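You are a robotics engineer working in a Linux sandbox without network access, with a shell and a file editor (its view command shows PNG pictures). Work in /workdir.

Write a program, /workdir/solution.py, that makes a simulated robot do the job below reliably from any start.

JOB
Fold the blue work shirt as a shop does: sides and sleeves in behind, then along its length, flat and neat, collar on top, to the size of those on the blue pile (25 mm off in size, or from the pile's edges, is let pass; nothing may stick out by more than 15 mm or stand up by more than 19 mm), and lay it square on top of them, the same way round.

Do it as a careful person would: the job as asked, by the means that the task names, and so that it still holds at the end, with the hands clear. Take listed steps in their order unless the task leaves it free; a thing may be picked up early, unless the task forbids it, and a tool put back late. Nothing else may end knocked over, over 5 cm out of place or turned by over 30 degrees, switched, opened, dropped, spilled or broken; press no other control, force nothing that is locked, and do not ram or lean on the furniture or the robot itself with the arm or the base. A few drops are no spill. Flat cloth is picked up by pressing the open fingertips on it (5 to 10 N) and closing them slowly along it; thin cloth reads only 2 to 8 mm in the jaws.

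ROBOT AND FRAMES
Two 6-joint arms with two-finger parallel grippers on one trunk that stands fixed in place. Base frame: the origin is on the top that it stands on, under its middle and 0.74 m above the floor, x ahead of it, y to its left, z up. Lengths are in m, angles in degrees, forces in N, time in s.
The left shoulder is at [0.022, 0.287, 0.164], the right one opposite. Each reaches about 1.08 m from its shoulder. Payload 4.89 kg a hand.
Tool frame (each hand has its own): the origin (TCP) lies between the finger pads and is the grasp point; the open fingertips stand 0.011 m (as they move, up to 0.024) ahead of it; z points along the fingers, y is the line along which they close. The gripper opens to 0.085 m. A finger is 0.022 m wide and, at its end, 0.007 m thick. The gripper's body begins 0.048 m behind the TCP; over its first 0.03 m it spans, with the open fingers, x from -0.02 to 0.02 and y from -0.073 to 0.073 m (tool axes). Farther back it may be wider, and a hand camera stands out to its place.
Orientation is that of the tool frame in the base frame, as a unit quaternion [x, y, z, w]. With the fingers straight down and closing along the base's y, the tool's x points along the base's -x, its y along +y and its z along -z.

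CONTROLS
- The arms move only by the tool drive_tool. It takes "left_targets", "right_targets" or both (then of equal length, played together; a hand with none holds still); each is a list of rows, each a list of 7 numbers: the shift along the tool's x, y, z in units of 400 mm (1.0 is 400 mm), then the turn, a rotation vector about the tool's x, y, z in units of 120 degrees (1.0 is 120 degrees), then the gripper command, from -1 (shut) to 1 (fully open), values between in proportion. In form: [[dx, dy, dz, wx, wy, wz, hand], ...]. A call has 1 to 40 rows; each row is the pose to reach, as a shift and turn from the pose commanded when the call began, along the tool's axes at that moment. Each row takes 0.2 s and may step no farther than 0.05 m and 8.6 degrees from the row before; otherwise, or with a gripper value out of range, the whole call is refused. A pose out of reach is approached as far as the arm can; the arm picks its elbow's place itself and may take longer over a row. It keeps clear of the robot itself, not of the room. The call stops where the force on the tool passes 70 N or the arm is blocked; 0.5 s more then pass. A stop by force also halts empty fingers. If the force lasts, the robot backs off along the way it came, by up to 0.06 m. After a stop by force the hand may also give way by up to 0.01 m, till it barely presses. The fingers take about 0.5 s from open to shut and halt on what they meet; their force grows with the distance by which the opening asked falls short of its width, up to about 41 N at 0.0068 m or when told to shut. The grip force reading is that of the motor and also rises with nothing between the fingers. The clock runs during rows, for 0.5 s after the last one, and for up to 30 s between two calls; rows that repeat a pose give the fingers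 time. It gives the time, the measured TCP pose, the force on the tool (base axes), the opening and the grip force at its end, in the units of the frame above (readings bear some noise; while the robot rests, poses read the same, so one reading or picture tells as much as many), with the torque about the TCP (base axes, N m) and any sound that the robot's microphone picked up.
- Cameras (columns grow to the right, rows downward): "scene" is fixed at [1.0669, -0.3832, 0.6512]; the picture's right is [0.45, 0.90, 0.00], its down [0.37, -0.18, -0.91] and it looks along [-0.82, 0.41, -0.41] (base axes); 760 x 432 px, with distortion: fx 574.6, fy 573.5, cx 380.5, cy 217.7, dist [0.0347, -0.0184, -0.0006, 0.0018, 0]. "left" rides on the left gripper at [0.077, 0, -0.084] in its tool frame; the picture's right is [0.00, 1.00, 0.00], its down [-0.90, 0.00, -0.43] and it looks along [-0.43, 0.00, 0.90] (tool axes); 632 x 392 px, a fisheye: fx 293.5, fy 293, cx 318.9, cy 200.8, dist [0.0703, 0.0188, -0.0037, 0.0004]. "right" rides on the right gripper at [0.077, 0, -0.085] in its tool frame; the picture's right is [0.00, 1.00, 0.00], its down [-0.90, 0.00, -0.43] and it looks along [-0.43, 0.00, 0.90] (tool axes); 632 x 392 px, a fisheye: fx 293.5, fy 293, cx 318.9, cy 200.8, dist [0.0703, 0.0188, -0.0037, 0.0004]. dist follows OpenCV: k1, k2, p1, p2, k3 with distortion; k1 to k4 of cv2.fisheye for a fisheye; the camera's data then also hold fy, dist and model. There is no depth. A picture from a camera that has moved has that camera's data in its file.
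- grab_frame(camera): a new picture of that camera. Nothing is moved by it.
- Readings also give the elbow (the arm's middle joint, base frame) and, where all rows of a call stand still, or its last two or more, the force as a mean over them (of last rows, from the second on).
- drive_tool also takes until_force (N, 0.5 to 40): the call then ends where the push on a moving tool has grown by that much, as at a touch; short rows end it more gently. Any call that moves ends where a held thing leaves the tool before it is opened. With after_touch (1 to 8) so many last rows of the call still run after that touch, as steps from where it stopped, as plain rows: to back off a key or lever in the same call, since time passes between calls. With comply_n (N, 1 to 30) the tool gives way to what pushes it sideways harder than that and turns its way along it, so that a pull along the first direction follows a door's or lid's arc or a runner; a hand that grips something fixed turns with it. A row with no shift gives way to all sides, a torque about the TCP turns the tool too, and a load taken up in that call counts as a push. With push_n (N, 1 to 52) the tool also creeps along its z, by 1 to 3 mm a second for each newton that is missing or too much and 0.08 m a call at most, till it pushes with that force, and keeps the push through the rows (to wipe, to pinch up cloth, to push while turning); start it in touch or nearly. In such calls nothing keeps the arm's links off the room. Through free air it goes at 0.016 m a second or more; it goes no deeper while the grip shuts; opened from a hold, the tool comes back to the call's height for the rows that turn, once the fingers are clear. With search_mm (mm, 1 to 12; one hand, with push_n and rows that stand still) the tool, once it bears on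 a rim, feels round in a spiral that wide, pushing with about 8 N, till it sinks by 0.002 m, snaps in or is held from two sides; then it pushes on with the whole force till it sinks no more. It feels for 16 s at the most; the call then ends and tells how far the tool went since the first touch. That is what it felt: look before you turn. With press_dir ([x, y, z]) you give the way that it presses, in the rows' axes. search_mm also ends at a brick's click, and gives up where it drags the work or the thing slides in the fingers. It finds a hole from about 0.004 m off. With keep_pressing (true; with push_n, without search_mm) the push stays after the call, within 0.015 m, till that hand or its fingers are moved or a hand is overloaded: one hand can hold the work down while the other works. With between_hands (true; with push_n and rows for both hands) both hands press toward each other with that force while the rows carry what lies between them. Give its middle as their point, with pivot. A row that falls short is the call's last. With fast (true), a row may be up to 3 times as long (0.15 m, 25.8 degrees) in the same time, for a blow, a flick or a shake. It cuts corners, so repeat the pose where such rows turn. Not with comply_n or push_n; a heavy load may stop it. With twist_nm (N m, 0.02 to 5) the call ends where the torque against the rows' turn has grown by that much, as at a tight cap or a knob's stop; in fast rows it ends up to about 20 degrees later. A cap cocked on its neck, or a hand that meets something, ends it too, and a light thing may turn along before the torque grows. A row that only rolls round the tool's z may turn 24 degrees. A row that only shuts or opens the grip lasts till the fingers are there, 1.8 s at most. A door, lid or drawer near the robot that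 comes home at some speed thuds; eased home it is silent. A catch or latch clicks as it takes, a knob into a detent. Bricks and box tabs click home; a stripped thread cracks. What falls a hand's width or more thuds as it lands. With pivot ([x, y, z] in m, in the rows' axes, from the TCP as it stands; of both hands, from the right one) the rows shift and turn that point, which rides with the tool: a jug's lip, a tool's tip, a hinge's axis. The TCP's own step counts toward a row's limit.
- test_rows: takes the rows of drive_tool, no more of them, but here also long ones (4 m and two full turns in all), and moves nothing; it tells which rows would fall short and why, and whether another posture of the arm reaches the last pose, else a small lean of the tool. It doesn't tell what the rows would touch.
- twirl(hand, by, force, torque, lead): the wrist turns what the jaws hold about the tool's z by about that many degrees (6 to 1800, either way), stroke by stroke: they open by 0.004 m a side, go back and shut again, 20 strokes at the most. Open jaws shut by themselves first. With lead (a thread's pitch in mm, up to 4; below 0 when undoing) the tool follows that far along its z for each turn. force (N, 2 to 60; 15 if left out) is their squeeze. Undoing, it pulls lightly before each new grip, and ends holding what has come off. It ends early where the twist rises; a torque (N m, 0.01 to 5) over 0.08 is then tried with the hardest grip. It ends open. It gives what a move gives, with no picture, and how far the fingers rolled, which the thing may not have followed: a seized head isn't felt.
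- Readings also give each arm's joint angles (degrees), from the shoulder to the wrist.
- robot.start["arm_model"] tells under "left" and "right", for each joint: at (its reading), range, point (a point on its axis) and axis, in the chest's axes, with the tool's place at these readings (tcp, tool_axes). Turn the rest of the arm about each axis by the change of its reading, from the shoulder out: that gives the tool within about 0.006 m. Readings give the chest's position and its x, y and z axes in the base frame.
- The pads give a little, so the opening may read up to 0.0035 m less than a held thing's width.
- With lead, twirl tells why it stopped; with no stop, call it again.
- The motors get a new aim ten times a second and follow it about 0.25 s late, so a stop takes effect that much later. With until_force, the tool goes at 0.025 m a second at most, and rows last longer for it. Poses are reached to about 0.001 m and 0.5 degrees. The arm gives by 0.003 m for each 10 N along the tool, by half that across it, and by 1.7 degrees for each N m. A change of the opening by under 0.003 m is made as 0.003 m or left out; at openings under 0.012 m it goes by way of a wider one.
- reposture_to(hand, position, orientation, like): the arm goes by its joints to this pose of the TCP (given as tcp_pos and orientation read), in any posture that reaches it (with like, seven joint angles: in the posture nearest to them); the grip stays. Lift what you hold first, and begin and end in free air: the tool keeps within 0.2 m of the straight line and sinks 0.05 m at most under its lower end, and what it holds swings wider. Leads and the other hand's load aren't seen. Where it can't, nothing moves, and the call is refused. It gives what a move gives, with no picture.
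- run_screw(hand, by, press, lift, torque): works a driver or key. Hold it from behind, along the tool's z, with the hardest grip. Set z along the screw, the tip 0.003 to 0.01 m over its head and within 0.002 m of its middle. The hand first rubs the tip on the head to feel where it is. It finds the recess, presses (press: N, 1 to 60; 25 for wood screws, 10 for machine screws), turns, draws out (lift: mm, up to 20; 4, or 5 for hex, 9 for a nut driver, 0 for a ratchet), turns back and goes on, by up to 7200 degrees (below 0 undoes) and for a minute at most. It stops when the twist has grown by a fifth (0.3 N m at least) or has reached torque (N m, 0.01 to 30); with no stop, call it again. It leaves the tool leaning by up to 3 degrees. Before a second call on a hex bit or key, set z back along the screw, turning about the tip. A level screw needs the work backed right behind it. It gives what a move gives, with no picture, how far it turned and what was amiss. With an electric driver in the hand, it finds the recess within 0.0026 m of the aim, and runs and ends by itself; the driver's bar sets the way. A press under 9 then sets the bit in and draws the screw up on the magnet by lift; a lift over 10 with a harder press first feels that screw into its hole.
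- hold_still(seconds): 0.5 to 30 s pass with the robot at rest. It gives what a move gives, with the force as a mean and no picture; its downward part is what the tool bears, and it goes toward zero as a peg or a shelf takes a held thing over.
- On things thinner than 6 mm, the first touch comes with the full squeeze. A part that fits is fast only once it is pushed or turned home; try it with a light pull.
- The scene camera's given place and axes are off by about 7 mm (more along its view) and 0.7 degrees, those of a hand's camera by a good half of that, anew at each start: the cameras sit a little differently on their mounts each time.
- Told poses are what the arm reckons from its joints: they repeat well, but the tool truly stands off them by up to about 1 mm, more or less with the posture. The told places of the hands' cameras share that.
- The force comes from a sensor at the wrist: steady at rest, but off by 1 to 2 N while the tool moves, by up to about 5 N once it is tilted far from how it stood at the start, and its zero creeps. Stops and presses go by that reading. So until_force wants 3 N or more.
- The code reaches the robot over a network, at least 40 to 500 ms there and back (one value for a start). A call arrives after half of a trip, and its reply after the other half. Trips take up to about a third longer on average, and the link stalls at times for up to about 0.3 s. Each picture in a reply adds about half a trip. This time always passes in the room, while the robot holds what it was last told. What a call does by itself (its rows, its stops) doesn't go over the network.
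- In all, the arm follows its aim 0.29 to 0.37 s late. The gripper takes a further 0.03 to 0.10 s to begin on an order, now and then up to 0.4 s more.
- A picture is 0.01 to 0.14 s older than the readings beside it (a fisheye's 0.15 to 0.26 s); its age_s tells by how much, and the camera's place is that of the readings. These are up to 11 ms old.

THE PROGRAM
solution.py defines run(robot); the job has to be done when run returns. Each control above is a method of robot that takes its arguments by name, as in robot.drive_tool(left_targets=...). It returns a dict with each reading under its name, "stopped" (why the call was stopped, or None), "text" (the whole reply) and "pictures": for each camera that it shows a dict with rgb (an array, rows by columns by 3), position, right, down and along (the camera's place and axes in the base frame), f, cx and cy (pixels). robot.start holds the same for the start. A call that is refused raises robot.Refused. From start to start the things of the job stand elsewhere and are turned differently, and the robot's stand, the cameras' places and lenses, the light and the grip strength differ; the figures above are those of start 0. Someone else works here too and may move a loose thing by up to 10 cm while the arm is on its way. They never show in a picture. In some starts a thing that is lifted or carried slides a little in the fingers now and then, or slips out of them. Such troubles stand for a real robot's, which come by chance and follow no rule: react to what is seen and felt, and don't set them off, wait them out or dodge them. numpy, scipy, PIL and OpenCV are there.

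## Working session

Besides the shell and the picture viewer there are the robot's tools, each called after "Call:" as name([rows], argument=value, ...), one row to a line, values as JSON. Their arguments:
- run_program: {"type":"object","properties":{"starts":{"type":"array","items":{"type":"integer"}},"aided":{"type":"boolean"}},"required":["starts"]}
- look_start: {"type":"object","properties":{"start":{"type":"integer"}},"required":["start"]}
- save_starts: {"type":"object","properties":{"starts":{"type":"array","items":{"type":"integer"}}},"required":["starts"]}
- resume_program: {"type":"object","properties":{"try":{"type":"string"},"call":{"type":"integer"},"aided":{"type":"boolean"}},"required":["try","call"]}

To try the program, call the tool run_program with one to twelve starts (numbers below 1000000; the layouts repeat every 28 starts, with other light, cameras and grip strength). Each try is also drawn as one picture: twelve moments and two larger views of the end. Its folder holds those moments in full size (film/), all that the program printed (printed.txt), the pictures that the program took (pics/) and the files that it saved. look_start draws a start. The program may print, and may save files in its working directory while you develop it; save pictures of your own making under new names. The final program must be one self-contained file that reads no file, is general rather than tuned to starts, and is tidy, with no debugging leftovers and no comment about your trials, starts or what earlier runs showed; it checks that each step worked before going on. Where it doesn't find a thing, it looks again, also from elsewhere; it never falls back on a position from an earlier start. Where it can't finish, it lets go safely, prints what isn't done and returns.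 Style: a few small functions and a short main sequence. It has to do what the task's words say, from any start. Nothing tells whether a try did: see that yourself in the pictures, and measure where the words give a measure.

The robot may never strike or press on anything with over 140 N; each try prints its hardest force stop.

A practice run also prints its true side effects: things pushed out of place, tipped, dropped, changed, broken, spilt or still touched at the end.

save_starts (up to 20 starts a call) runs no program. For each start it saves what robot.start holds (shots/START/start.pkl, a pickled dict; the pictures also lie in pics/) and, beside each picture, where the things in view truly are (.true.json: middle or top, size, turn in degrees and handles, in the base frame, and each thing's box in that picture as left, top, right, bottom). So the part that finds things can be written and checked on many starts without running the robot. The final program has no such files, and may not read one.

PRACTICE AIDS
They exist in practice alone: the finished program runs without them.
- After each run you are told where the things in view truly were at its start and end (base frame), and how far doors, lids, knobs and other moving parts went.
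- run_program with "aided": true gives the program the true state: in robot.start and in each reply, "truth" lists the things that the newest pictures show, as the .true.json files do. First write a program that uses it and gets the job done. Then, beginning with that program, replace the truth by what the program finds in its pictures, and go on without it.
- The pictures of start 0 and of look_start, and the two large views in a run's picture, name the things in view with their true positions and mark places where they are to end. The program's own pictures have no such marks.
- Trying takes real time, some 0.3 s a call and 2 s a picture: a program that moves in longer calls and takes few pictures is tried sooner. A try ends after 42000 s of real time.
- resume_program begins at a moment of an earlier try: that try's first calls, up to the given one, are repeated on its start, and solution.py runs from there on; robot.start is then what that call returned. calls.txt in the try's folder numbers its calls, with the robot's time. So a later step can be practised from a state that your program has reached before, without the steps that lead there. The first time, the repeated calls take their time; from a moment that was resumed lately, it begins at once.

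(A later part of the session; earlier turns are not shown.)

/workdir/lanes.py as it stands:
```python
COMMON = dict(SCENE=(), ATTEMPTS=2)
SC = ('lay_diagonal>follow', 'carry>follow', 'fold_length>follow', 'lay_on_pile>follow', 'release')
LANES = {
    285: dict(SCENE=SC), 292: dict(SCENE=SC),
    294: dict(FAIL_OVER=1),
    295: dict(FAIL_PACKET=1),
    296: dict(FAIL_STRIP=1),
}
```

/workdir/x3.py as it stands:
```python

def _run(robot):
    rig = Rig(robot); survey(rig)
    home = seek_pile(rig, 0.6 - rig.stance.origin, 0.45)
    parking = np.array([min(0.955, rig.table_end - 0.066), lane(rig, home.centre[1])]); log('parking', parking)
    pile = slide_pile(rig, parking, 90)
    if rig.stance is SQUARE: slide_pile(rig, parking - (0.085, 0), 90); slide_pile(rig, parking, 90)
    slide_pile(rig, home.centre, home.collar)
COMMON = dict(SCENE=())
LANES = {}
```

```bash
cd /workdir && wc -l core.py dev.py x3.py lanes.py && cat core.py | sed -n 1,430p
```

```text
  854 core.py
  111 dev.py
   10 x3.py
    8 lanes.py
  983 total
"""Fold the blue work shirt and lay it on the blue pile.

The pile is pushed aside for room. The shirt is shaken out between the hands, spread, folded
sides first and then along its length, and drawn onto the pile, which goes back to its place.

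The work is done in the table's frame: u runs along the front edge toward the
robot's left, w from that edge inward, z up. A hand's place is its fingertips'.
"""
import re
from collections import namedtuple
from contextlib import suppress

import cv2
import numpy as np
from scipy.spatial.transform import Rotation

HANDS = ("left", "right")
SIDE = {"left": 1, "right": -1}
OTHER = {"left": "right", "right": "left"}
OPEN, SHUT = 0.085, 0.0
ATTEMPTS = 6

# Parts of the flat shirt's outline as (from the hem, across), cloth on their left.
HEM_CORNER = [(0.0, -0.05), (0.0, -0.215), (0.2, -0.22)]
SLEEVE = [(0.395, -0.245), (0.37, -0.284), (0.487, -0.366), (0.59, -0.2), (0.625, -0.125)]
NECK = [(0.575, -0.225), (0.59, -0.2), (0.645, -0.08), (0.628, -0.045), (0.625, 0.0),
        (0.628, 0.045), (0.645, 0.08), (0.617, 0.14)]
# The outline of a folded shirt about its middle.
PILE = [(-0.175, 0.133), (-0.175, -0.133), (0.0, -0.138), (0.145, -0.138), (0.177, -0.072), (0.168, -0.04),
        (0.168, 0.04), (0.177, 0.072), (0.145, 0.138), (0.0, 0.138), (-0.175, 0.133)]
# Width and length with the sides folded in, and fully folded.
STRIP, FOLDED = (0.265, 0.675), (0.282, 0.369)

CELL = 0.003
GRID = np.stack(np.meshgrid(np.arange(-0.3, 1.4, CELL), np.arange(-0.1, 0.6, CELL), indexing="ij"), -1)

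Slab = namedtuple("Slab", "centre collar width length ragged", defaults=[0])

# The arms have room in other places when the robot stands square to the edge than when it stands askew.
Stance = namedtuple("Stance", [
    "origin",    # where u begins, from the edge's point nearest the robot
    "aside",     # where the left hand waits
    "corner",    # where the hem's corner goes when the shirt is laid down by its diagonal
    "slant",     # the direction of that diagonal
    "roll",      # how far the fold along the length is shifted in u
    "packet",    # the u at which the folded shirt waits for the pile
    "splay"])    # how far the fingers lean toward their own base when near it
ASKEW = Stance(origin=0.0, aside=(0.8, 0.25), corner=(0.15, 0.35), slant=0, roll=0.0, packet=0.19, splay=0)
SQUARE = Stance(origin=-0.41, aside=(0.75, 0.0), corner=(-0.04, 0.18), slant=23, roll=0.15, packet=0.16, splay=40)


class Trouble(Exception):
    """A step did not work."""


def way(angle):
    return np.array([np.cos(np.radians(angle)), np.sin(np.radians(angle))])


def way3(vector):
    return vector / np.linalg.norm(vector)


def bearing(vector):
    return np.degrees(np.arctan2(vector[1], vector[0]))


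def offset(origin, angle, along, across=0.0):
    """The point(s) so far along the direction `angle` from origin, and so far to its left."""
    return origin + np.multiply.outer(along, way(angle)) + np.multiply.outer(across, way(angle + 90))


def at(point, z):
    return np.array([point[0], point[1], z])


def leaning(lean, toward):
    return Rotation.from_rotvec(np.radians(lean) * at(way(toward - 90), 0))


def fingers(yaw, lean=0, toward=None):
    """Fingers down and closing across `yaw`, then leant to point toward a direction."""
    upright = Rotation.from_euler("z", yaw, degrees=True) * Rotation.from_quat([0, 1, 0, 0])
    return leaning(lean, yaw if toward is None else toward) * upright


def to_tips(turn, opening):
    """From the TCP to the fingertips."""
    ahead = np.interp(opening, [0.017, 0.034, 0.051, 0.068, 0.085], [0.024, 0.0232, 0.0209, 0.0166, 0.011])
    return turn.apply([0, 0, ahead])


class Rig:
    """The two arms and their cameras, seen from the table's frame."""

    def __init__(self, robot):
        self.robot, self.state = robot, robot.start
        self.pose = {hand: (None, None, OPEN) for hand in HANDS}
        self.white, self.stance, self.pile, self.table_end = {}, None, None, None
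        self.use_frame(0.0, np.zeros(3))

    def use_frame(self, angle, origin):
        self.angle, self.origin = angle, origin
        self.into = Rotation.from_euler("z", -angle, degrees=True)
        for hand in HANDS:
            self.pose[hand] = self.measured(hand)

    def call(self, control, **arguments):
        try:
            self.state = {**self.state, **control(**arguments)}
        except self.robot.Refused as why:
            raise Trouble(why) from None

    def local(self, point):
        return self.into.apply(np.asarray(point) - self.origin)

    def tips(self, hand):
        return self.pose[hand][0]

    def holds(self, hand):
        return self.pose[hand][2] == SHUT and 0.0007 < self.state[hand + "_gripper_width"] < 0.04

    def measured(self, hand):
        turn = self.into * Rotation.from_quat(self.state[hand + "_orientation"])
        opening = self.pose[hand][2]
        return self.local(self.state[hand + "_tcp_pos"]) + to_tips(turn, opening), turn, opening

    def shoulder(self, hand):
        return self.local([0.06, 0.42 * SIDE[hand], 0.164])

    def cramped(self, hand, tips, turn):
        return np.hypot(*self.wrist(hand, tips, turn)[:2]) < 0.275

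    def wrist(self, hand, tips, turn):
        return tips - turn.apply([0, 0, 0.266]) - self.shoulder(hand)

    def reaches(self, hand, tips, turn):
        if self.cramped(hand, tips, turn):
            return False
        wrist = self.wrist(hand, tips, turn)
        swing = np.degrees(np.arcsin(0.134 / np.hypot(*wrist[:2])))
        sideways = at(way(bearing(wrist) + SIDE[hand] * swing + 90), 0)
        link = 0.1 * way3(np.cross(turn.apply([0, 0, 1]), sideways))
        return np.linalg.norm(wrist - link - (wrist @ sideways) * sideways) < 0.80

    def within_reach(self, hand, tips, turn):
        """Lean the tool as far as it takes to bring the wrist nearer to its shoulder, or away from it."""
        toward = -self.wrist(hand, tips, turn) if self.cramped(hand, tips, turn) else tips - self.shoulder(hand)
        turns = (leaning(lean, bearing(toward)) * turn for lean in range(0, 90, 2))
        return next((leant for leant in turns if self.reaches(hand, tips, leant)), turn)

    def move(self, step=0.049, rest=0, options=None, **ways):
        """Take the hands through waypoints (tips, turn, opening); what is None or left out stays."""
        paths = {hand: [self.pose[hand]] for hand in ways}
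        for leg, points in enumerate(zip(*ways.values())):
            legs, count = {}, 1
            for hand, point in zip(ways, points):
                old = paths[hand][-1]
                tips, turn, opening = (o if n is None else n for o, n in zip(old, (*point, None, None, None)))
                tips = np.array(tips, float)
                turn = self.within_reach(hand, tips, turn)
                spin = (old[1].inv() * turn).as_rotvec()
                shift = np.linalg.norm(tips - old[0]) + 0.024 * np.linalg.norm(spin) + 0.34 * abs(opening - old[2])
                count = max(count, shift / (step[leg] if np.ndim(step) else step), np.linalg.norm(spin) / 0.145)
                legs[hand] = old, tips - old[0], spin, opening
            for hand, (old, shift, spin, opening) in legs.items():
                paths[hand] += [(old[0] + t * shift, old[1] * Rotation.from_rotvec(t * spin),
                                 old[2] * (1 - t) + t * opening)
                                for t in np.linspace(0, 1, int(np.ceil(count)) + 1)[1:]]
        self.play({hand: path[1:] + path[-1:] * rest for hand, path in paths.items()}, **(options or {}))

    def play(self, paths, **options):
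        """Send poses as rows, in as few calls as may be, and see that they were reached."""
        while all(paths.values()):
            rows = {hand: [self.row(hand, pose) for pose in path[:40]] for hand, path in paths.items()}
            far = [i for hand in rows for i, row in enumerate(rows[hand]) if np.linalg.norm(row[3:6]) > 1.4]
            count = min(far + [len(part) for part in rows.values()])
            self.call(self.robot.drive_tool, **{hand + "_targets": rows[hand][:count] for hand in rows}, **options)
            lost = re.search(r"row (\d+) .* the held thing left", self.state["stopped"] or "")
            if lost:
                rest = {hand: path[int(lost[1]) - 1:] for hand, path in paths.items()}
                for hand in rest:
                    self.pose[hand] = *self.pose[hand][:2], rest[hand][0][2]
                    self.pose[hand] = self.measured(hand)
                return self.move(options=options, **rest)
            for hand in paths:
                self.pose[hand] = paths[hand][count - 1]
            off = max(np.linalg.norm(self.measured(hand)[0] - self.tips(hand)) for hand in paths)
            if options or self.state["stopped"] or off > 0.015:
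                for hand in paths:
                    self.pose[hand] = self.measured(hand)
                if not options:
                    raise Trouble(self.state["stopped"] or "a move fell short")
            paths = {hand: path[count:] for hand, path in paths.items()}

    def row(self, hand, pose):
        (here, facing, before), (tips, turn, opening) = self.pose[hand], pose
        shift = facing.inv().apply(tips - to_tips(turn, opening) - here + to_tips(facing, before))
        spin = (facing.inv() * turn).as_rotvec(degrees=True)
        return [*map(float, shift / 0.4), *map(float, spin / 120), float(2 * opening / OPEN - 1)]

    def untangle(self, hand, tips, turn, opening):
        """Bring a hand to a pose by its joints, in the posture that its arm had at the start."""
        self.move(rest=2, **{hand: [(None, None, opening)]})
        back = self.into.inv()
        self.call(self.robot.reposture_to, hand=hand, like=list(self.robot.start[hand + "_joint angles"]),
                  position=(self.origin + back.apply(tips - to_tips(turn, opening))).tolist(),
                  orientation=(back * turn).as_quat().tolist())
        self.pose[hand] = self.measured(hand)

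    def look(self, hand):
        self.call(self.robot.grab_frame, camera=hand)
        self.pose = {hand: self.measured(hand) for hand in HANDS}
        return self.localise(hand, self.state["pictures"][hand])

    def localise(self, hand, shot):
        """A hand camera's picture, with the table's white and the shirt's blue made out."""
        picture = Picture(shot, self.local(shot["position"]),
                          self.into.apply([shot[axis] for axis in ("right", "down", "along")]))
        rgb = picture.rgb
        if hand not in self.white:
            top = rgb[(rgb.min(2) > 0.6 * np.percentile(rgb[..., 1], 95)) & (rgb[..., 0] > 0.8 * rgb[..., 2])]
            self.white[hand] = np.median(top, 0)
        red, green, blue = np.moveaxis(rgb / self.white[hand], 2, 0)
        hue = (green - red) / np.maximum(blue - red, 0.01)
        picture.cloth = (red < 0.75 * blue) & (blue > 0.16) & (hue > 0.29) & (hue < 0.53)
        picture.floor = (green > 1.1 * red) & (green > 1.05 * blue) & (green < 0.6)
        picture.table = (red > 0.8 * blue) & (red > 0.55)
        return picture


class Picture:
    """A fisheye picture with its camera's place and axes."""

    def __init__(self, shot, position, axes):
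        self.rgb = cv2.GaussianBlur(np.asarray(shot["rgb"], np.float32), (0, 0), 0.7)
        self.position, self.axes = position, axes
        self.lens = np.array([[shot["f"], 0, shot["cx"]], [0, shot["fy"], shot["cy"]], [0, 0, 1.0]])
        self.dist = np.array(shot["dist"], float)

    def sample(self, mask, points, z):
        """For an array of (u, w) at height z: 1 in the mask, -1 outside it, 0 out of view."""
        seen = (np.dstack([points, np.full(points.shape[:2], z)]) - self.position) @ self.axes.T
        radius = np.hypot(seen[..., 0], seen[..., 1]) + 1e-9
        angle = np.arctan2(radius, seen[..., 2])
        scale = angle * np.polyval([*self.dist[::-1], 1], np.minimum(angle, 1.3) ** 2) / radius
        pixels = (seen[..., :2] * scale[..., None] * np.diag(self.lens)[:2] + self.lens[:2, 2]).astype(np.float32)
        return cv2.remap(mask.astype(np.float32) * 2 - 1, pixels[..., 0], pixels[..., 1], cv2.INTER_LINEAR)

    def rays(self, mask):
        pixels = np.argwhere(mask)[:, None, ::-1].astype(float)
        flat = cv2.fisheye.undistortPoints(pixels, self.lens, self.dist)[:, 0]
        rays = np.column_stack([flat, np.ones(len(flat))]) @ self.axes
        return rays / np.linalg.norm(rays, axis=1, keepdims=True)


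# Finding things

def largest(mask, within=True):
    """The connected part of a mask that has the most cells within another."""
    mask = cv2.morphologyEx(mask.astype(np.uint8), cv2.MORPH_OPEN, np.ones((3, 3), np.uint8))
    labels = cv2.connectedComponents(mask)[1]
    sizes = np.bincount(labels[(labels > 0) & within])
    return labels == (sizes.argmax() if len(sizes) else -1)


def find_edge(pictures):
    """The table's front edge as the angle and origin of a frame, from base-frame pictures."""
    grid = np.stack(np.meshgrid(np.arange(0.1, 1.0, CELL), np.arange(-0.5, 0.6, CELL), indexing="ij"), -1)
    points = []
    for picture in pictures:
        table, floor = (cv2.blur(picture.sample(mask, grid, 0), (5, 5)) for mask in (picture.table, picture.floor))
        points += list(grid[(table > -0.5) & (floor > -0.5)])
    points = np.reshape(points, (-1, 2))
    votes = [np.histogram(points @ way(angle - 90), 100, (0, 1))[0] for angle in range(180)]
    angle, distance = np.unravel_index(np.argmax(votes), (180, 100))
    points = points[abs(points @ way(angle - 90) - (distance + 0.5) / 100) < 0.012]
    if len(points) < 150:
        return None
    along = np.linalg.svd(points - points.mean(0), full_matrices=False)[2][0]
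    angle = bearing(along) % 180
    return angle, at(way(angle - 90) * (points.mean(0) @ way(angle - 90)), 0)


def top_view(picture, z=0.004, pile=None):
    """Where cloth lies on GRID (1) and where not (-1); the pile's place is left open (0)."""
    view = picture.sample(picture.cloth, GRID, z)
    if pile:
        along, across = ((GRID - pile.centre) @ way(pile.collar - turn) for turn in (0, 90))
        view[(across > -pile.width / 2 - 0.008) & (abs(along) < pile.length / 2 + 0.03)] = 0
    return view


def match(view, outline, angles):
    """Fit an outline to a top view: the fit (1 at best), its origin and its angle."""
    outline = np.array(outline)
    middle = outline.mean(0)
    band = np.array([(*offset(a - middle, bearing(b - a), along, depth), np.sign(depth))
                     for a, b in zip(outline, outline[1:])
                     for along in np.arange(0, np.linalg.norm(b - a), CELL)
                     for depth in (-0.012, -0.007, -0.002, 0.002, 0.007, 0.012)])
    half = int(np.hypot(band[:, 0], band[:, 1]).max() / CELL) + 2
    fits = []
    for angle in angles:
        kernel = np.zeros((2 * half + 1, 2 * half + 1), np.float32)
        cells = np.round(offset(0, angle, band[:, 0], band[:, 1]) / CELL).astype(int) + half
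        np.add.at(kernel, tuple(cells.T), band[:, 2] / len(band))
        fit = cv2.filter2D(view, -1, kernel, borderType=cv2.BORDER_CONSTANT)
        best = np.unravel_index(np.argmax(fit), fit.shape)
        fits.append((float(fit[best]), offset(GRID[best], angle, *-middle), angle))
    return max(fits, key=lambda found: found[0])


def find_pile(picture, beyond):
    """The pile, which lies at a greater u than `beyond`."""
    view = np.minimum(top_view(picture), top_view(picture, 0.035)) * (GRID[..., 0] > beyond)
    fit, centre, collar = match(view, PILE, range(60, 121, 3))
    fit, centre, collar = match(view, PILE, collar + np.arange(-2.5, 2.6, 0.5))
    return Slab(centre, collar, *FOLDED) if fit > 0.3 else None


def find_table_end(picture):
    """The u at which the table ends on the left, or the last that is looked at."""
    floor = picture.sample(picture.floor, GRID, 0)[:, abs(GRID[0, :, 1] - 0.2) < 0.15] > 0
    return np.min(GRID[(floor.mean(1) > 0.5) & (GRID[:, 0, 0] > 0.5), 0, 0], initial=GRID[-1, 0, 0])


def find_hold(picture, pile):
    """Where to take up the loose shirt, with which hand, and whether it is heaped up there.

    Unless it is, that is its outermost corner: a sleeve, for the left hand, lies farther out than the hem.
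    """
    heap, flat = (largest((top_view(picture, z, pile) > 0) & (GRID[..., 1] > 0.005)) for z in (0.045, 0.004))
    inside = GRID[cv2.distanceTransform(flat.astype(np.uint8), cv2.DIST_L2, 5) * CELL > 0.022]
    if len(inside) * CELL ** 2 < 0.005:
        return None
    middle = GRID[heap].mean(0)
    if np.linalg.norm(GRID[heap] - middle, axis=1).max() < 0.21:
        return middle, "left" if middle[0] > 0.65 else "right", True
    corner = inside[np.argmax(inside @ way(-78))]
    return corner, "left" if corner[1] < 0.117 or corner[0] > 0.72 else "right", False


def find_tip(picture, holder):
    """The ray to the lowest tip of what hangs from the place `holder`."""
    if not picture.cloth.any():
        return None
    rays, gap = picture.rays(picture.cloth), (holder - picture.position)[:2]
    flat = np.hypot(rays[:, 0], rays[:, 1])
    height = picture.position[2] + np.linalg.norm(gap) * rays[:, 2] / flat
    beside = rays[:, :2] @ way(bearing(gap) + 90) / flat * np.linalg.norm(gap)
    near, overhead = picture.cloth.copy(), picture.cloth.copy()
    near[picture.cloth] = (abs(beside) < 0.17) & (height > 0.12) & (rays[:, :2] @ gap > 0)
    overhead[picture.cloth] = rays[:, 2] > 0
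    shirt = largest(near, overhead)[picture.cloth]
    if shirt.sum() < 300:
        return None
    return way3(rays[shirt & (height < height[shirt].min() + 0.012)].mean(0))


def meeting(*lines):
    """The point nearest to some lines, each given by a point and a unit direction."""
    across = [np.eye(3) - np.outer(direction, direction) for _, direction in lines]
    return np.linalg.solve(sum(across), sum(m @ point for m, (point, _) in zip(across, lines)))


def find_shoulder(picture, pile):
    """The shoulder seam of the sleeve that lies open toward the edge, and the shirt's direction."""
    fit, origin, angle = match(top_view(picture, pile=pile), SLEEVE, range(-80, -24, 3))
    return (offset(origin, angle, 0.568, -0.195), angle) if fit > 0.63 else None


def find_flat(picture, pile):
    """Two places along the outer side of the spread shirt, and whether it can be folded between them.

    It can if the print lies up and the hem's corner open; else the places are those to turn it over by.
    """
    view = top_view(picture, pile=pile)
    neck_fit, *neck = match(view, NECK, range(-21, 22, 3))
    hem_fit, *hem = match(view, HEM_CORNER, range(-21, 22, 3))
    if neck_fit < 0.5:
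        return None
    ends = offset(*hem, 0.022, -0.13), offset(*neck, 0.585, -0.143)
    chest = offset(*neck, *np.meshgrid(np.arange(0.38, 0.49, CELL), np.arange(-0.09, 0.03, CELL)))
    print_up = (picture.sample(picture.table, chest, 0.004) > 0).mean() > 0.03
    if print_up and hem_fit > 0.7 and abs(np.linalg.norm(ends[1] - ends[0]) - 0.585) < 0.04:
        return ends, True
    points = GRID[largest(view > 0) & (GRID[..., 1] > 0.01)]
    outward = points @ way(neck[1] - 135)
    corner = points[outward > outward.max() - 0.008].mean(0)
    ends = offset(corner, neck[1], 0.022, 0.025), offset(*neck, 0.57, -0.19)
    return (ends, False) if 0.45 < np.linalg.norm(ends[1] - ends[0]) < 0.65 else None


def find_folded(picture, pile, collar, z=0.012):
    """The shirt with its sides folded in, its collar toward about the direction given."""
    points = GRID[largest(top_view(picture, z, pile) > 0)]
    if len(points) * CELL ** 2 < 0.05:
        return None
    for refine in (True, True, False):
        along, across = points @ way(collar), points @ way(collar + 90)
        stations = np.arange(along.min() + 0.04, along.max() - 0.08, 0.01)
        sides = np.array([np.percentile(across[abs(along - station) < 0.005], [0, 100]) for station in stations])
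        collar += refine * bearing((1, np.polyfit(stations, sides.mean(1), 1)[0]))
    right, left = np.median(sides, 0)
    near = np.median([along[abs(across - line) < 0.005].min() for line in np.linspace(right + 0.03, left - 0.03, 9)])
    neck = np.percentile(across[along > along.max() - 0.022], [0, 100]).mean()
    ragged = max(across.max() - left, right - across.min(), near - along.min(), abs(neck - (right + left) / 2) / 2)
    centre = offset(0, collar, (near + along.max()) / 2, (right + left) / 2)
    return Slab(centre, collar, left - right, along.max() - near, ragged)


def find_overhang(picture, pile):
    """How far cloth stands out beyond the pile's edges."""
    view = top_view(picture, 0.05) * (np.linalg.norm(GRID - pile.centre, axis=2) < 0.35)
    points = GRID[largest(view > 0)] - pile.centre
    if len(points) * CELL ** 2 < 0.05:
        return None
    return max(abs(points @ way(pile.collar)).max() - pile.length / 2,
               abs(points @ way(pile.collar + 90)).max() - pile.width / 2)


def seek(rig, what, find, u=0.5, w=0.3):
    """Look down on the table with the left hand, from other places too, till find(picture) answers."""
    base = rig.shoulder("left")
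    for du, dw in ((0, 0), (-0.08, -0.08), (0.08, 0.05)):
        back = max(0, w + dw + 0.3 - base[1]) * (u + du > base[0] - 0.28)  # to keep off the arm's own base
        rig.move(rest=1, left=[((u + du, w + dw - back, 0.54), fingers(-90, -3 - 95 * back), OPEN)])
        found = find(rig.look("left"))
        if found is not None:
```

```bash
cd /workdir && cat core.py | sed -n 430,900p
```

```text
        if found is not None:
            return found
    raise Trouble(f"{what} was not found")


# Handling cloth

def pinch(rig, places, opening, base=0.0):
    """Press the open fingertips on the cloth and shut them. places: hand -> (point, turn)."""
    rig.move(step=[0.049, 0.049, 0.04, 0.012], **{
        hand: [(at(point, base + 0.14), turn, opening)] + [(at(point, base + z),) for z in (0.08, 0.02, 0.005)]
        for hand, (point, turn) in places.items()})
    paths = {}
    for hand in places:
        tips, turn, _ = rig.pose[hand]
        tcp = tips - to_tips(turn, opening)
        paths[hand] = [(tcp + to_tips(turn, part * opening), turn, part * opening) for part in (1, 1, 0.5, 0)]
    rig.play(paths, push_n=7)
    check_hold(rig, *places)


def rest_pose(hand):
    return ((0.5, 0.3, 0.54), fingers(-90, -3), OPEN) if hand == "left" else ((0.05, 0.08, 0.35), fingers(0), OPEN)


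def aside(rig, hand):
    if hand == "left":
        return at(rig.stance.aside, 0.45), fingers(-70), OPEN
    return at((0.0, 0.02), 0.35), fingers(0), OPEN


def release(rig):
    """Open a little, draw the fingers back off the cloth and go out of the way."""
    ways = {}
    for hand in HANDS:
        tips, turn, _ = rig.pose[hand]
        back = tips - 0.06 * turn.apply([0, 0, 1])
        eased = tips + 0.005 * way3(rig.tips(OTHER[hand]) - tips)
        ways[hand] = [(eased,), (eased + (0, 0, 0.004), None, 0.03), (back,), (back + (0, 0, 0.13),), rest_pose(hand)]
    rig.move(step=[0.049, 0.008, 0.025, 0.049, 0.049], **ways)


def check_hold(rig, *hands):
    if not all(rig.holds(hand) for hand in hands):
        raise Trouble("the shirt is not in the fingers")


def follow(rig, **ways):
    """Move both hands, and see that they still have the shirt."""
    rig.move(rest=1, **ways)
    check_hold(rig, *HANDS)


def by_hand(holds):
    return {hand: [poses[hand] for poses in holds] for hand in HANDS}


def carry(rig, u, span, path, step=0.04, twist=0, taper=1.0):
    """Carry the line that both hands hold, along u, through (w, z, lean of the fingers inward)."""
    splay = rig.stance.splay / 0.44
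    follow(rig, step=step,
           right=[((u, taper * w, z), leaning(splay * w, 180) * fingers(twist, lean, 90)) for w, z, lean in path],
           left=[((u + span, w, z), leaning(splay * w, 0) * fingers(0, min(lean, 30), 90)) for w, z, lean in path])


def hang(rig, u, span, height):
    """Lift what both hands hold till it hangs taut in front of the edge."""
    rig.move(**{hand: [(rig.tips(hand) + (0, 0, 0.1),)] for hand in HANDS})
    carry(rig, u, span, [(0.08, 0.38, 0), (-0.04, height, 0)], 0.049)


# The steps

def survey(rig):
    """Find the table's front edge, take its frame, and find its left end."""
    for x in (0.45, 0.35, 0.55):
        rig.move(left=[((x, 0.3, 0.58), fingers(0, -15), OPEN)], right=[((x, -0.18, 0.58), fingers(0, -15), OPEN)])
        edge = find_edge([rig.look(hand) for hand in HANDS])
        if edge:
            angle, foot = edge
            rig.stance = SQUARE if angle > 70 else ASKEW
            rig.use_frame(angle, foot + at(rig.stance.origin * way(angle), 0))
            rig.move(right=[rest_pose("right")], left=[rest_pose("left")])
            rig.table_end = seek(rig, "the table", find_table_end, 0.6)
            return
    raise Trouble("the table's edge was not found")


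def seek_pile(rig, *expected):
    """Look for the pile about the given places along the table."""
    rig.pile = seek(rig, "the pile", lambda picture: find_pile(picture, min(expected) - 0.25), min(expected[0], 0.75))
    return rig.pile


def pushing(rig, pile, shift, gap):
    """The left fingertips, level with each other, at the pile's side and in line with the shift wanted of it."""
    sense = np.sign(shift[0])
    place = offset(pile.centre, pile.collar, -shift[1] / abs(shift[0]) * pile.width / 2, sense * (pile.width / 2 + gap))
    turns = [fingers(pile.collar - 90, lean) for lean in np.arange(8 * sense, 40, 2)]
    return place, next((turn for turn in turns if rig.reaches("left", at(place, 0.02), turn)), turns[-1])


def slide_pile(rig, centre, collar):
    """Push the pile along the table with the left hand's fingertips; gives where it then lies."""
    pile = seek_pile(rig, rig.pile.centre[0])
    for _ in range(6):
        du, dw = centre - pile.centre
        if abs(du) < 0.02 and abs(dw) < 0.015:
            return pile
        if abs(du) < 0.02:  # it can be steered inward or outward only on a way along u, so go there and back
            room = min(rig.table_end - 0.07, 0.96 - rig.stance.origin) - pile.centre[0]
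            du, dw = (0.08 if room > 0.08 else -0.08), dw / 4
        shift = np.array([du, np.clip(dw, -0.6 * abs(du), 0.6 * abs(du))])
        goal = pile._replace(centre=pile.centre + shift,
                             collar=pile.collar + np.clip(collar - pile.collar, -60 * abs(du), 60 * abs(du)))
        (start, turn), (end, turned) = pushing(rig, pile, shift, 0.035), pushing(rig, goal, shift, 0.01)
        rig.move(left=[(at(start, 0.2), turn, OPEN), (at(start, 0.05), turn)])
        rig.move(step=0.005, options={"until_force": 8}, left=[(at(start, 0.007), turn)])
        gap = at((0.025 * np.sign(du), 0), 0)
        if rig.tips("left")[2] < 0.013:
            rig.move(step=0.02, options={"until_force": 20}, left=[(at(start, 0.007) + gap,), (at(end, 0.006), turned)])
        rig.move(left=[(rig.tips("left") - gap + (0, 0, lift),) for lift in (0.01, 0.19)])
        pile = seek_pile(rig, goal.centre[0], pile.centre[0])
    raise Trouble("the pile did not slide")


def feel_top(rig, pile):
    """The pile's height, by touch."""
    rig.move(left=[(at(pile.centre, 0.2), fingers(-45), 0.04), (at(pile.centre, 0.1),)])
    rig.move(step=0.005, options={"until_force": 3}, left=[(at(pile.centre, 0.005),)])
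    top = rig.tips("left")[2]
    rig.move(left=[(at(pile.centre, 0.2),)])
    return top


def aloft(rig, hand):
    """Waypoints that hold the shirt up at full length between the arms."""
    place = rig.local([0.40, 0.07, 0])
    yaw = -50 * SIDE[hand] - rig.angle
    return [(at(place, 0.68), fingers(yaw, 50)), (at(place, 1.0), fingers(yaw, 95))]


def watching(rig, hand, z):
    yaw = -135 * SIDE[hand] - rig.angle
    return at(offset(rig.local([0.40, 0.07, 0])[:2], yaw, -0.26), z), fingers(yaw, 60), OPEN


def pick_up(rig, pile):
    """Take the loose shirt wherever it lies and hold it aloft; gives the hand that has it."""
    for deep in (False, True, True):
        place, hand, heaped = seek(rig, "the shirt", lambda picture: find_hold(picture, pile), 0.36)
        turn = fingers(bearing(place - rig.shoulder(hand)[:2]))
        other = aside(rig, OTHER[hand]) if (place[0] - 0.45) * SIDE[hand] < 0 else watching(rig, OTHER[hand], 0.45)
        rig.move(**{hand: [(at(place, 0.2), turn, 0.045)], OTHER[hand]: [other]})
        with suppress(Trouble):
            if heaped and not deep:
                rig.move(rest=1, **{hand: [(at(place, 0.076),), (None, None, SHUT)]})
            else:
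                pinch(rig, {hand: (place, turn)}, 0.05)
        firm = rig.state[hand + "_gripper_width"] > 0.0017
        rig.move(**{hand: [(None, None, None if firm else 0.05), (at(place, 0.22),)]})
        if rig.holds(hand):
            rig.move(rest=3, **{hand: aloft(rig, hand), OTHER[hand]: [(), watching(rig, OTHER[hand], 0.45)]})
            return hand
        rig.move(**{hand: [rest_pose(hand)]})
    raise Trouble("the shirt could not be picked up")


def sight_tip(rig, hand):
    """The line from this hand's camera to the lowest tip of what the other hand holds."""
    for _ in range(3):
        check_hold(rig, OTHER[hand])
        picture = rig.look(hand)
        ray = find_tip(picture, rig.tips(OTHER[hand]))
        if ray is not None:
            return picture.position, ray
        rig.move(rest=1, **{hand: [watching(rig, hand, min(rig.tips(hand)[2] + 0.15, 0.62))]})
    raise Trouble("the hanging shirt was not found")


def take_tip(rig, hand):
    """Take the lowest tip of the shirt that the other hand holds aloft; gives its length."""
    holder = rig.tips(OTHER[hand])
    yaw = -87 * SIDE[hand] - rig.angle
    forward = at(way(yaw), 0)
    for _ in range(3):
        first = sight_tip(rig, hand)
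        rough = meeting(first, (holder, np.array([0, 0, 1])))
        rig.move(rest=1, **{hand: [(rough - 0.14 * forward, fingers(yaw, 60), OPEN)]})
        tip = meeting(first, sight_tip(rig, hand)) + (0, 0, 0.004)
        if np.linalg.norm(tip - rough) < 0.16 and tip[2] > 0.17:
            rig.move(step=[0.04, 0.02, 0.022], rest=1, **{hand: [
                (tip - 0.04 * forward, fingers(yaw, 60)), (tip + 0.015 * forward,),
                (tip + 0.028 * forward - (0, 0, 0.005), None, SHUT)]})
        if rig.holds(hand):
            return np.linalg.norm(rig.tips(hand) - holder)
        rig.move(rest=2, **{hand: [(rough - 0.14 * forward, None, OPEN), watching(rig, hand, max(rough[2], 0.25))]})
    raise Trouble("the shirt's lowest tip could not be taken")


def hand_over(rig, hand, length):
    """The other hand lets go, and this one holds the shirt aloft."""
    other, side = OTHER[hand], SIDE[hand]
    here = rig.local([0.42, 0.07 + 0.12 * side, 0])[:2]
    there = offset(here, (-90 if hand == "left" else 62) - rig.angle, 0.8 * length)
    yaw = -45 * side - rig.angle
    other_yaw = 40 * side - rig.angle
    z = rig.tips(hand)[2]
    rig.move(rest=2, **{
        hand: [(at(here, z),), (at(here, 0.55), fingers(yaw, 5)), (), (), *aloft(rig, hand)],
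        other: [(at(0.3 * here + 0.7 * there, z + 0.6 * length), fingers(other_yaw, 70)),
                (at(there, 0.55), fingers(other_yaw, 30)), (None, None, OPEN), (),
                (rig.local([0.56, -0.33 * side + 0.07, 0.5]), fingers(85 * side - rig.angle, 45)),
                watching(rig, other, 0.33)]})


def take_diagonal(rig, pile):
    """Regrasp the lowest tip till the hands hold a sleeve's end and the hem corner farthest from it."""
    hand = OTHER[pick_up(rig, pile)]
    for enough in (0.705, 0.705, 0.665, 0.665, 0.56, 0.56):
        length = take_tip(rig, hand)
        if hand == "right" and length > enough:
            return length
        hand_over(rig, hand, length)
        hand = OTHER[hand]
    raise Trouble("the shirt's corners were not found")


def lay_diagonal(rig, length):
    """Draw the shirt onto the table by its diagonal; the left hand lets go."""
    right = [(rig.local([0.44, -0.09, 0.41]), fingers(65 - rig.angle, 55))]
    left = [(rig.local([0.66, 0.215, 0.79]), fingers(-25 - rig.angle, 70))]
    for short, z, lean in ((0.32, 0.5, 25), (0.28, 0.42, 15), (0.04, 0.2, 0), (0, 0.08, 0)):
        corner = offset(rig.stance.corner, rig.stance.slant, 0, -short)
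        cuff = offset(corner, rig.stance.slant, min(length + 0.015, 0.78))
        right.append((at(corner, z), fingers(0, lean)))
        left.append((at(cuff, z), fingers(-70, 8 + 1.4 * lean, -45)))
    follow(rig, step=0.045, right=right, left=left)
    rig.move(left=[(None, None, OPEN), (), (at(cuff - (0.06, 0.06), 0.28),)])


def spread(rig, pile):
    """Lay the shirt out flat, held by a hem corner and the shoulder over it."""
    for _ in range(4):
        lay_diagonal(rig, take_diagonal(rig, pile))
        try:
            shoulder, angle = seek(rig, "the shoulder", lambda picture: find_shoulder(picture, pile))
        except Trouble:  # the sleeve is hidden, or the right hand has it and not the hem
            rig.move(right=[(None, None, OPEN), (), (rig.tips("right") + (0, 0, 0.1),), rest_pose("right")])
            continue
        pinch(rig, {"left": (shoulder, fingers(angle))}, 0.05)
        return lay_out(rig, 0.58)
    raise Trouble("the shirt could not be spread")


def lay_out(rig, span):
    """Hang the shirt, draw it over the edge onto the table and leave it there."""
    hang(rig, 0.1, span, 0.52)
    carry(rig, 0.1, span, [(0.0, 0.48, 0), (0.38, 0.09, 15), (0.44, 0.018, 30)], twist=30)
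    release(rig)


def take_fold_line(rig, pile):
    """Turn the shirt over till it lies open and print up, and pinch its outer fold line; gives the line's length."""
    for _ in range(5):
        ends, ready = seek(rig, "the flat shirt", lambda picture: find_flat(picture, pile))
        turn, span = fingers(bearing(ends[1] - ends[0])), np.linalg.norm(ends[1] - ends[0])
        pinch(rig, {"right": (ends[0], turn), "left": (ends[1], turn)}, 0.065 if ready else 0.05)
        if ready:
            return span
        lay_out(rig, span + 0.02)
    raise Trouble("the shirt would not lie flat")


def fold_sides(rig, u, span):
    """Lift the shirt by the fold line held, lay the other side down, and the body back over both."""
    span += 0.035
    hang(rig, u, span, 0.5)
    inward = [(-0.04, 0.3, 0), (0.2, 0.273, 30), (0.372, 0.245, 48)]
    outward = [(0.342, 0.235, 48), (0.252, 0.225, 45), (0.09, 0.035, 35), (0.05, 0.014, 35)]
    carry(rig, u, span, inward, taper=0.935)
    carry(rig, u, span, outward, step=0.03, taper=0.935)
    release(rig)


def crosswise(shirt, along, z, lean=0):
    """A hold on both sides of the shirt, so far from its lower end, the fingers closing lengthwise."""
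    half = shirt.width / 2 - 0.02 + 0.004 * (z > 0.01)
    return {hand: (at(offset(shirt.centre, shirt.collar, along - shirt.length / 2, SIDE[hand] * half), z),
                   leaning(lean, shirt.collar) * fingers(shirt.collar - 90 * SIDE[hand], 5)) for hand in HANDS}


def fold_length(rig, pile, strip):
    """Lift the strip where it is to be folded, and draw that line out over the hem, which rolls under."""
    line = strip.length - pile.length
    end = 0.055 + rig.stance.roll - strip.centre[0] + strip.length / 2
    pinch(rig, crosswise(strip, line, 0), 0.065)
    lean = rig.stance.splay
    path = [(line + 0.02, 0.04, 0), (0.52 + rig.stance.roll, 0.25, lean)]
    path += [(end + left, z, -lean / 4) for left, z in ((0.3, 0.22), (0.1, 0.08), (0.025, 0.035), (0, 0.018))]
    follow(rig, step=0.03, **by_hand([crosswise(strip, *pose) for pose in path]))
    release(rig)


def turn_packet(rig, packet, centre, collar):
    """Press on the folded shirt with both hands and slide it round to a new place."""
    def hold(part, z):
        middle = packet.centre + min(1, 2 * part) * (centre - packet.centre)
        toward = packet.collar + part * (collar - packet.collar)
        return {hand: (at(offset(middle, toward, 0.08 if hand == "left" else -0.13), z),
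                       fingers(toward - 100 - 80 * SIDE[hand], -8 * SIDE[hand], toward), OPEN) for hand in HANDS}

    rig.move(**{hand: [pose] for hand, pose in hold(0, 0.14).items()})
    rig.move(step=[0.04, 0.01], **{hand: [hold(0, z)[hand] for z in (0.04, 0.017)] for hand in HANDS})
    parts = [0, *np.linspace(0, 1, 21), 1]
    rig.play({hand: [hold(part, 0.017)[hand] for part in parts] for hand in HANDS}, push_n=5)
    rig.move(**{hand: [hold(1, 0.2)[hand], rest_pose(hand)] for hand in HANDS})


def lay_on_pile(rig, pile, packet, top):
    """Take the folded shirt by the side next to the pile and draw it up onto the pile."""
    along, gathered = {"right": 0.03, "left": 0.225}, {"right": 0.021, "left": 0.022}

    def hold(part, z, lean, overshoot=False):
        centre = packet.centre + (pile.centre - packet.centre) * (part, min(1, part / 0.15))
        collar = packet.collar + part * (pile.collar - packet.collar)
        poses = {}
        for hand, lag, apart in (("left", 0.014, 5), ("right", 0.005, 5 + rig.stance.splay / 4)):
            place = offset(centre, collar, along[hand] + 0.004 * SIDE[hand] * (z > 0) - packet.length / 2,
                           0.026 - packet.width / 2 + part * (gathered[hand] - overshoot * lag))
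            poses[hand] = at(place, z), leaning(lean, collar + 90) * fingers(collar - 90 - 90 * SIDE[hand], apart)
        return poses

    pinch(rig, hold(0, 0, 7), 0.068)
    if rig.state["left_gripper_width"] < 0.0068:  # the half beneath ends short of this place
        along["left"], gathered["left"] = 0.185, 0.033
        tips = rig.tips("left")
        rig.move(step=[0.008, 0.03], left=[(tips + (0, 0, 0.006), None, 0.04), (at(tips, 0.1),)])
        pinch(rig, {"left": hold(0, 0, 7)["left"]}, 0.068)
    path = [(0.02, 0.04, 7), (0.15, top + 0.06, 20), (0.8, top + 0.06, 20), (0.94, top + 0.04, 20), (1, top + 0.02, 20)]
    follow(rig, step=0.022, **by_hand([hold(*pose, overshoot=True) for pose in path] + [hold(1, top + 0.016, 20)]))
    release(rig)


def pat_flat(rig, pile, top):
    """Press down the shirt's long rims, its shoulders and its chest."""
    half = np.array([(-0.135, 0.115), (-0.035, 0.11), (0.065, 0.115), (0.115, 0.09), (0.045, 0.08), (0.04, 0.028)])
    spots = offset(pile.centre, pile.collar, *np.vstack([half * (1, -1), half[::-1]]).T)
    rig.move(left=[(at(spots[0], top + 0.1), fingers(pile.collar - 90), 0.05)])
    rig.move(step=[0.049, 0.025, 0.049, 0.049] * len(spots),
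             left=[(at(spot, top + z),) for spot in spots for z in (0.06, 0.012, 0.012, 0.06)])


def let_go(rig):
    """Put down whatever is held, away from the pile, and clear the hands."""
    keeper = next((hand for hand in HANDS[::-1] if rig.holds(hand)), None)
    place = rig.local([0.28, 0, 0])[0], 0.23
    for hand in sorted(HANDS, key=lambda hand: hand == keeper):
        tips, yaw = rig.tips(hand), -50 * SIDE[hand] - rig.angle
        way_out = [(tips + (0, 0, 0.01), None, OPEN), (), (at(tips, max(tips[2], 0.2)),)]
        if hand == keeper:
            way_out = [(at(tips, max(tips[2], 0.2)),), (at(place, 0.72), fingers(yaw, 45)),
                       (at(place, 0.08), fingers(yaw)), (None, None, OPEN), (), (at(place, 0.25),)]
        try:
            rig.move(**{hand: way_out + [aside(rig, hand)]})
        except Trouble:
            rig.untangle(hand, *aside(rig, hand))


def seek_folded(rig, pile, collar, size, slack, ragged=0.018):
    """Look at the shirt after a fold, and see that it came out neat and to size."""
    shirt = seek(rig, "the folded shirt", lambda picture: find_folded(picture, pile, collar), 0.05 + 0.62 * size[1])
    if shirt.ragged > ragged or np.abs(np.subtract((shirt.width, shirt.length), size)).max() > slack:
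        raise Trouble("a fold came out untidy")
    return shirt


def lane(rig, w):
    """The w nearest to this one at which the pile passes the left arm's base."""
    return min(w, rig.shoulder("left")[1] - 0.3)


def fold(rig, pile, slack):
    """Fold the shirt, however it lies, and turn it like the pile; gives where it then lies."""
    spread(rig, pile)
    fold_sides(rig, min(0.11, pile.centre[0] - 0.83), take_fold_line(rig, pile))
    fold_length(rig, pile, seek_folded(rig, pile, 0, STRIP, slack, ragged=0.024))
    packet = seek_folded(rig, pile, 0, FOLDED, slack)
    turn_packet(rig, packet, np.array([rig.stance.packet, max(0.163, pile.centre[1] - 0.005)]), 96)
    return seek_folded(rig, pile, 90, FOLDED, slack + 0.002)


def stack(rig, packet, slack, undo):
    """Fetch the pile and lay the folded shirt on it. With undo, take it off again if it lies badly."""
    pile = slide_pile(rig, np.array([packet.centre[0] + 0.345, lane(rig, packet.centre[1])]), packet.collar)
    top = feel_top(rig, pile)
    lay_on_pile(rig, pile, packet, top)
    pat_flat(rig, pile, top)
    if seek(rig, "the pile", lambda picture: find_overhang(picture, pile), *pile.centre) > slack:
        if undo:
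            rig.move(left=[aside(rig, "left")])
            pinch(rig, {"right": (pile.centre - (0.08, 0), fingers(0))}, 0.05, top)
        raise Trouble("the shirt does not lie square on the pile")


def run(robot):
    rig = Rig(robot)
    try:
        survey(rig)
        home = seek_pile(rig, 0.6 - rig.stance.origin, 0.45)
        parking = np.array([min(0.955, rig.table_end - 0.066), lane(rig, home.centre[1])])
        for attempt in range(1, ATTEMPTS + 1):
            slack = 0.02 if attempt <= 2 else 0.024
            try:
                packet = fold(rig, slide_pile(rig, parking, 90), slack)
                stack(rig, packet, slack, undo=attempt < ATTEMPTS)
                break
            except Trouble as why:
                print("Starting afresh:" if attempt < ATTEMPTS else "The shirt is not done:", why)
                let_go(rig)
        if home.centre[0] > parking[0]:
            slide_pile(rig, parking, 90)
        slide_pile(rig, home.centre, home.collar)
    except Trouble as why:
        print("The job is not finished:", why)
```

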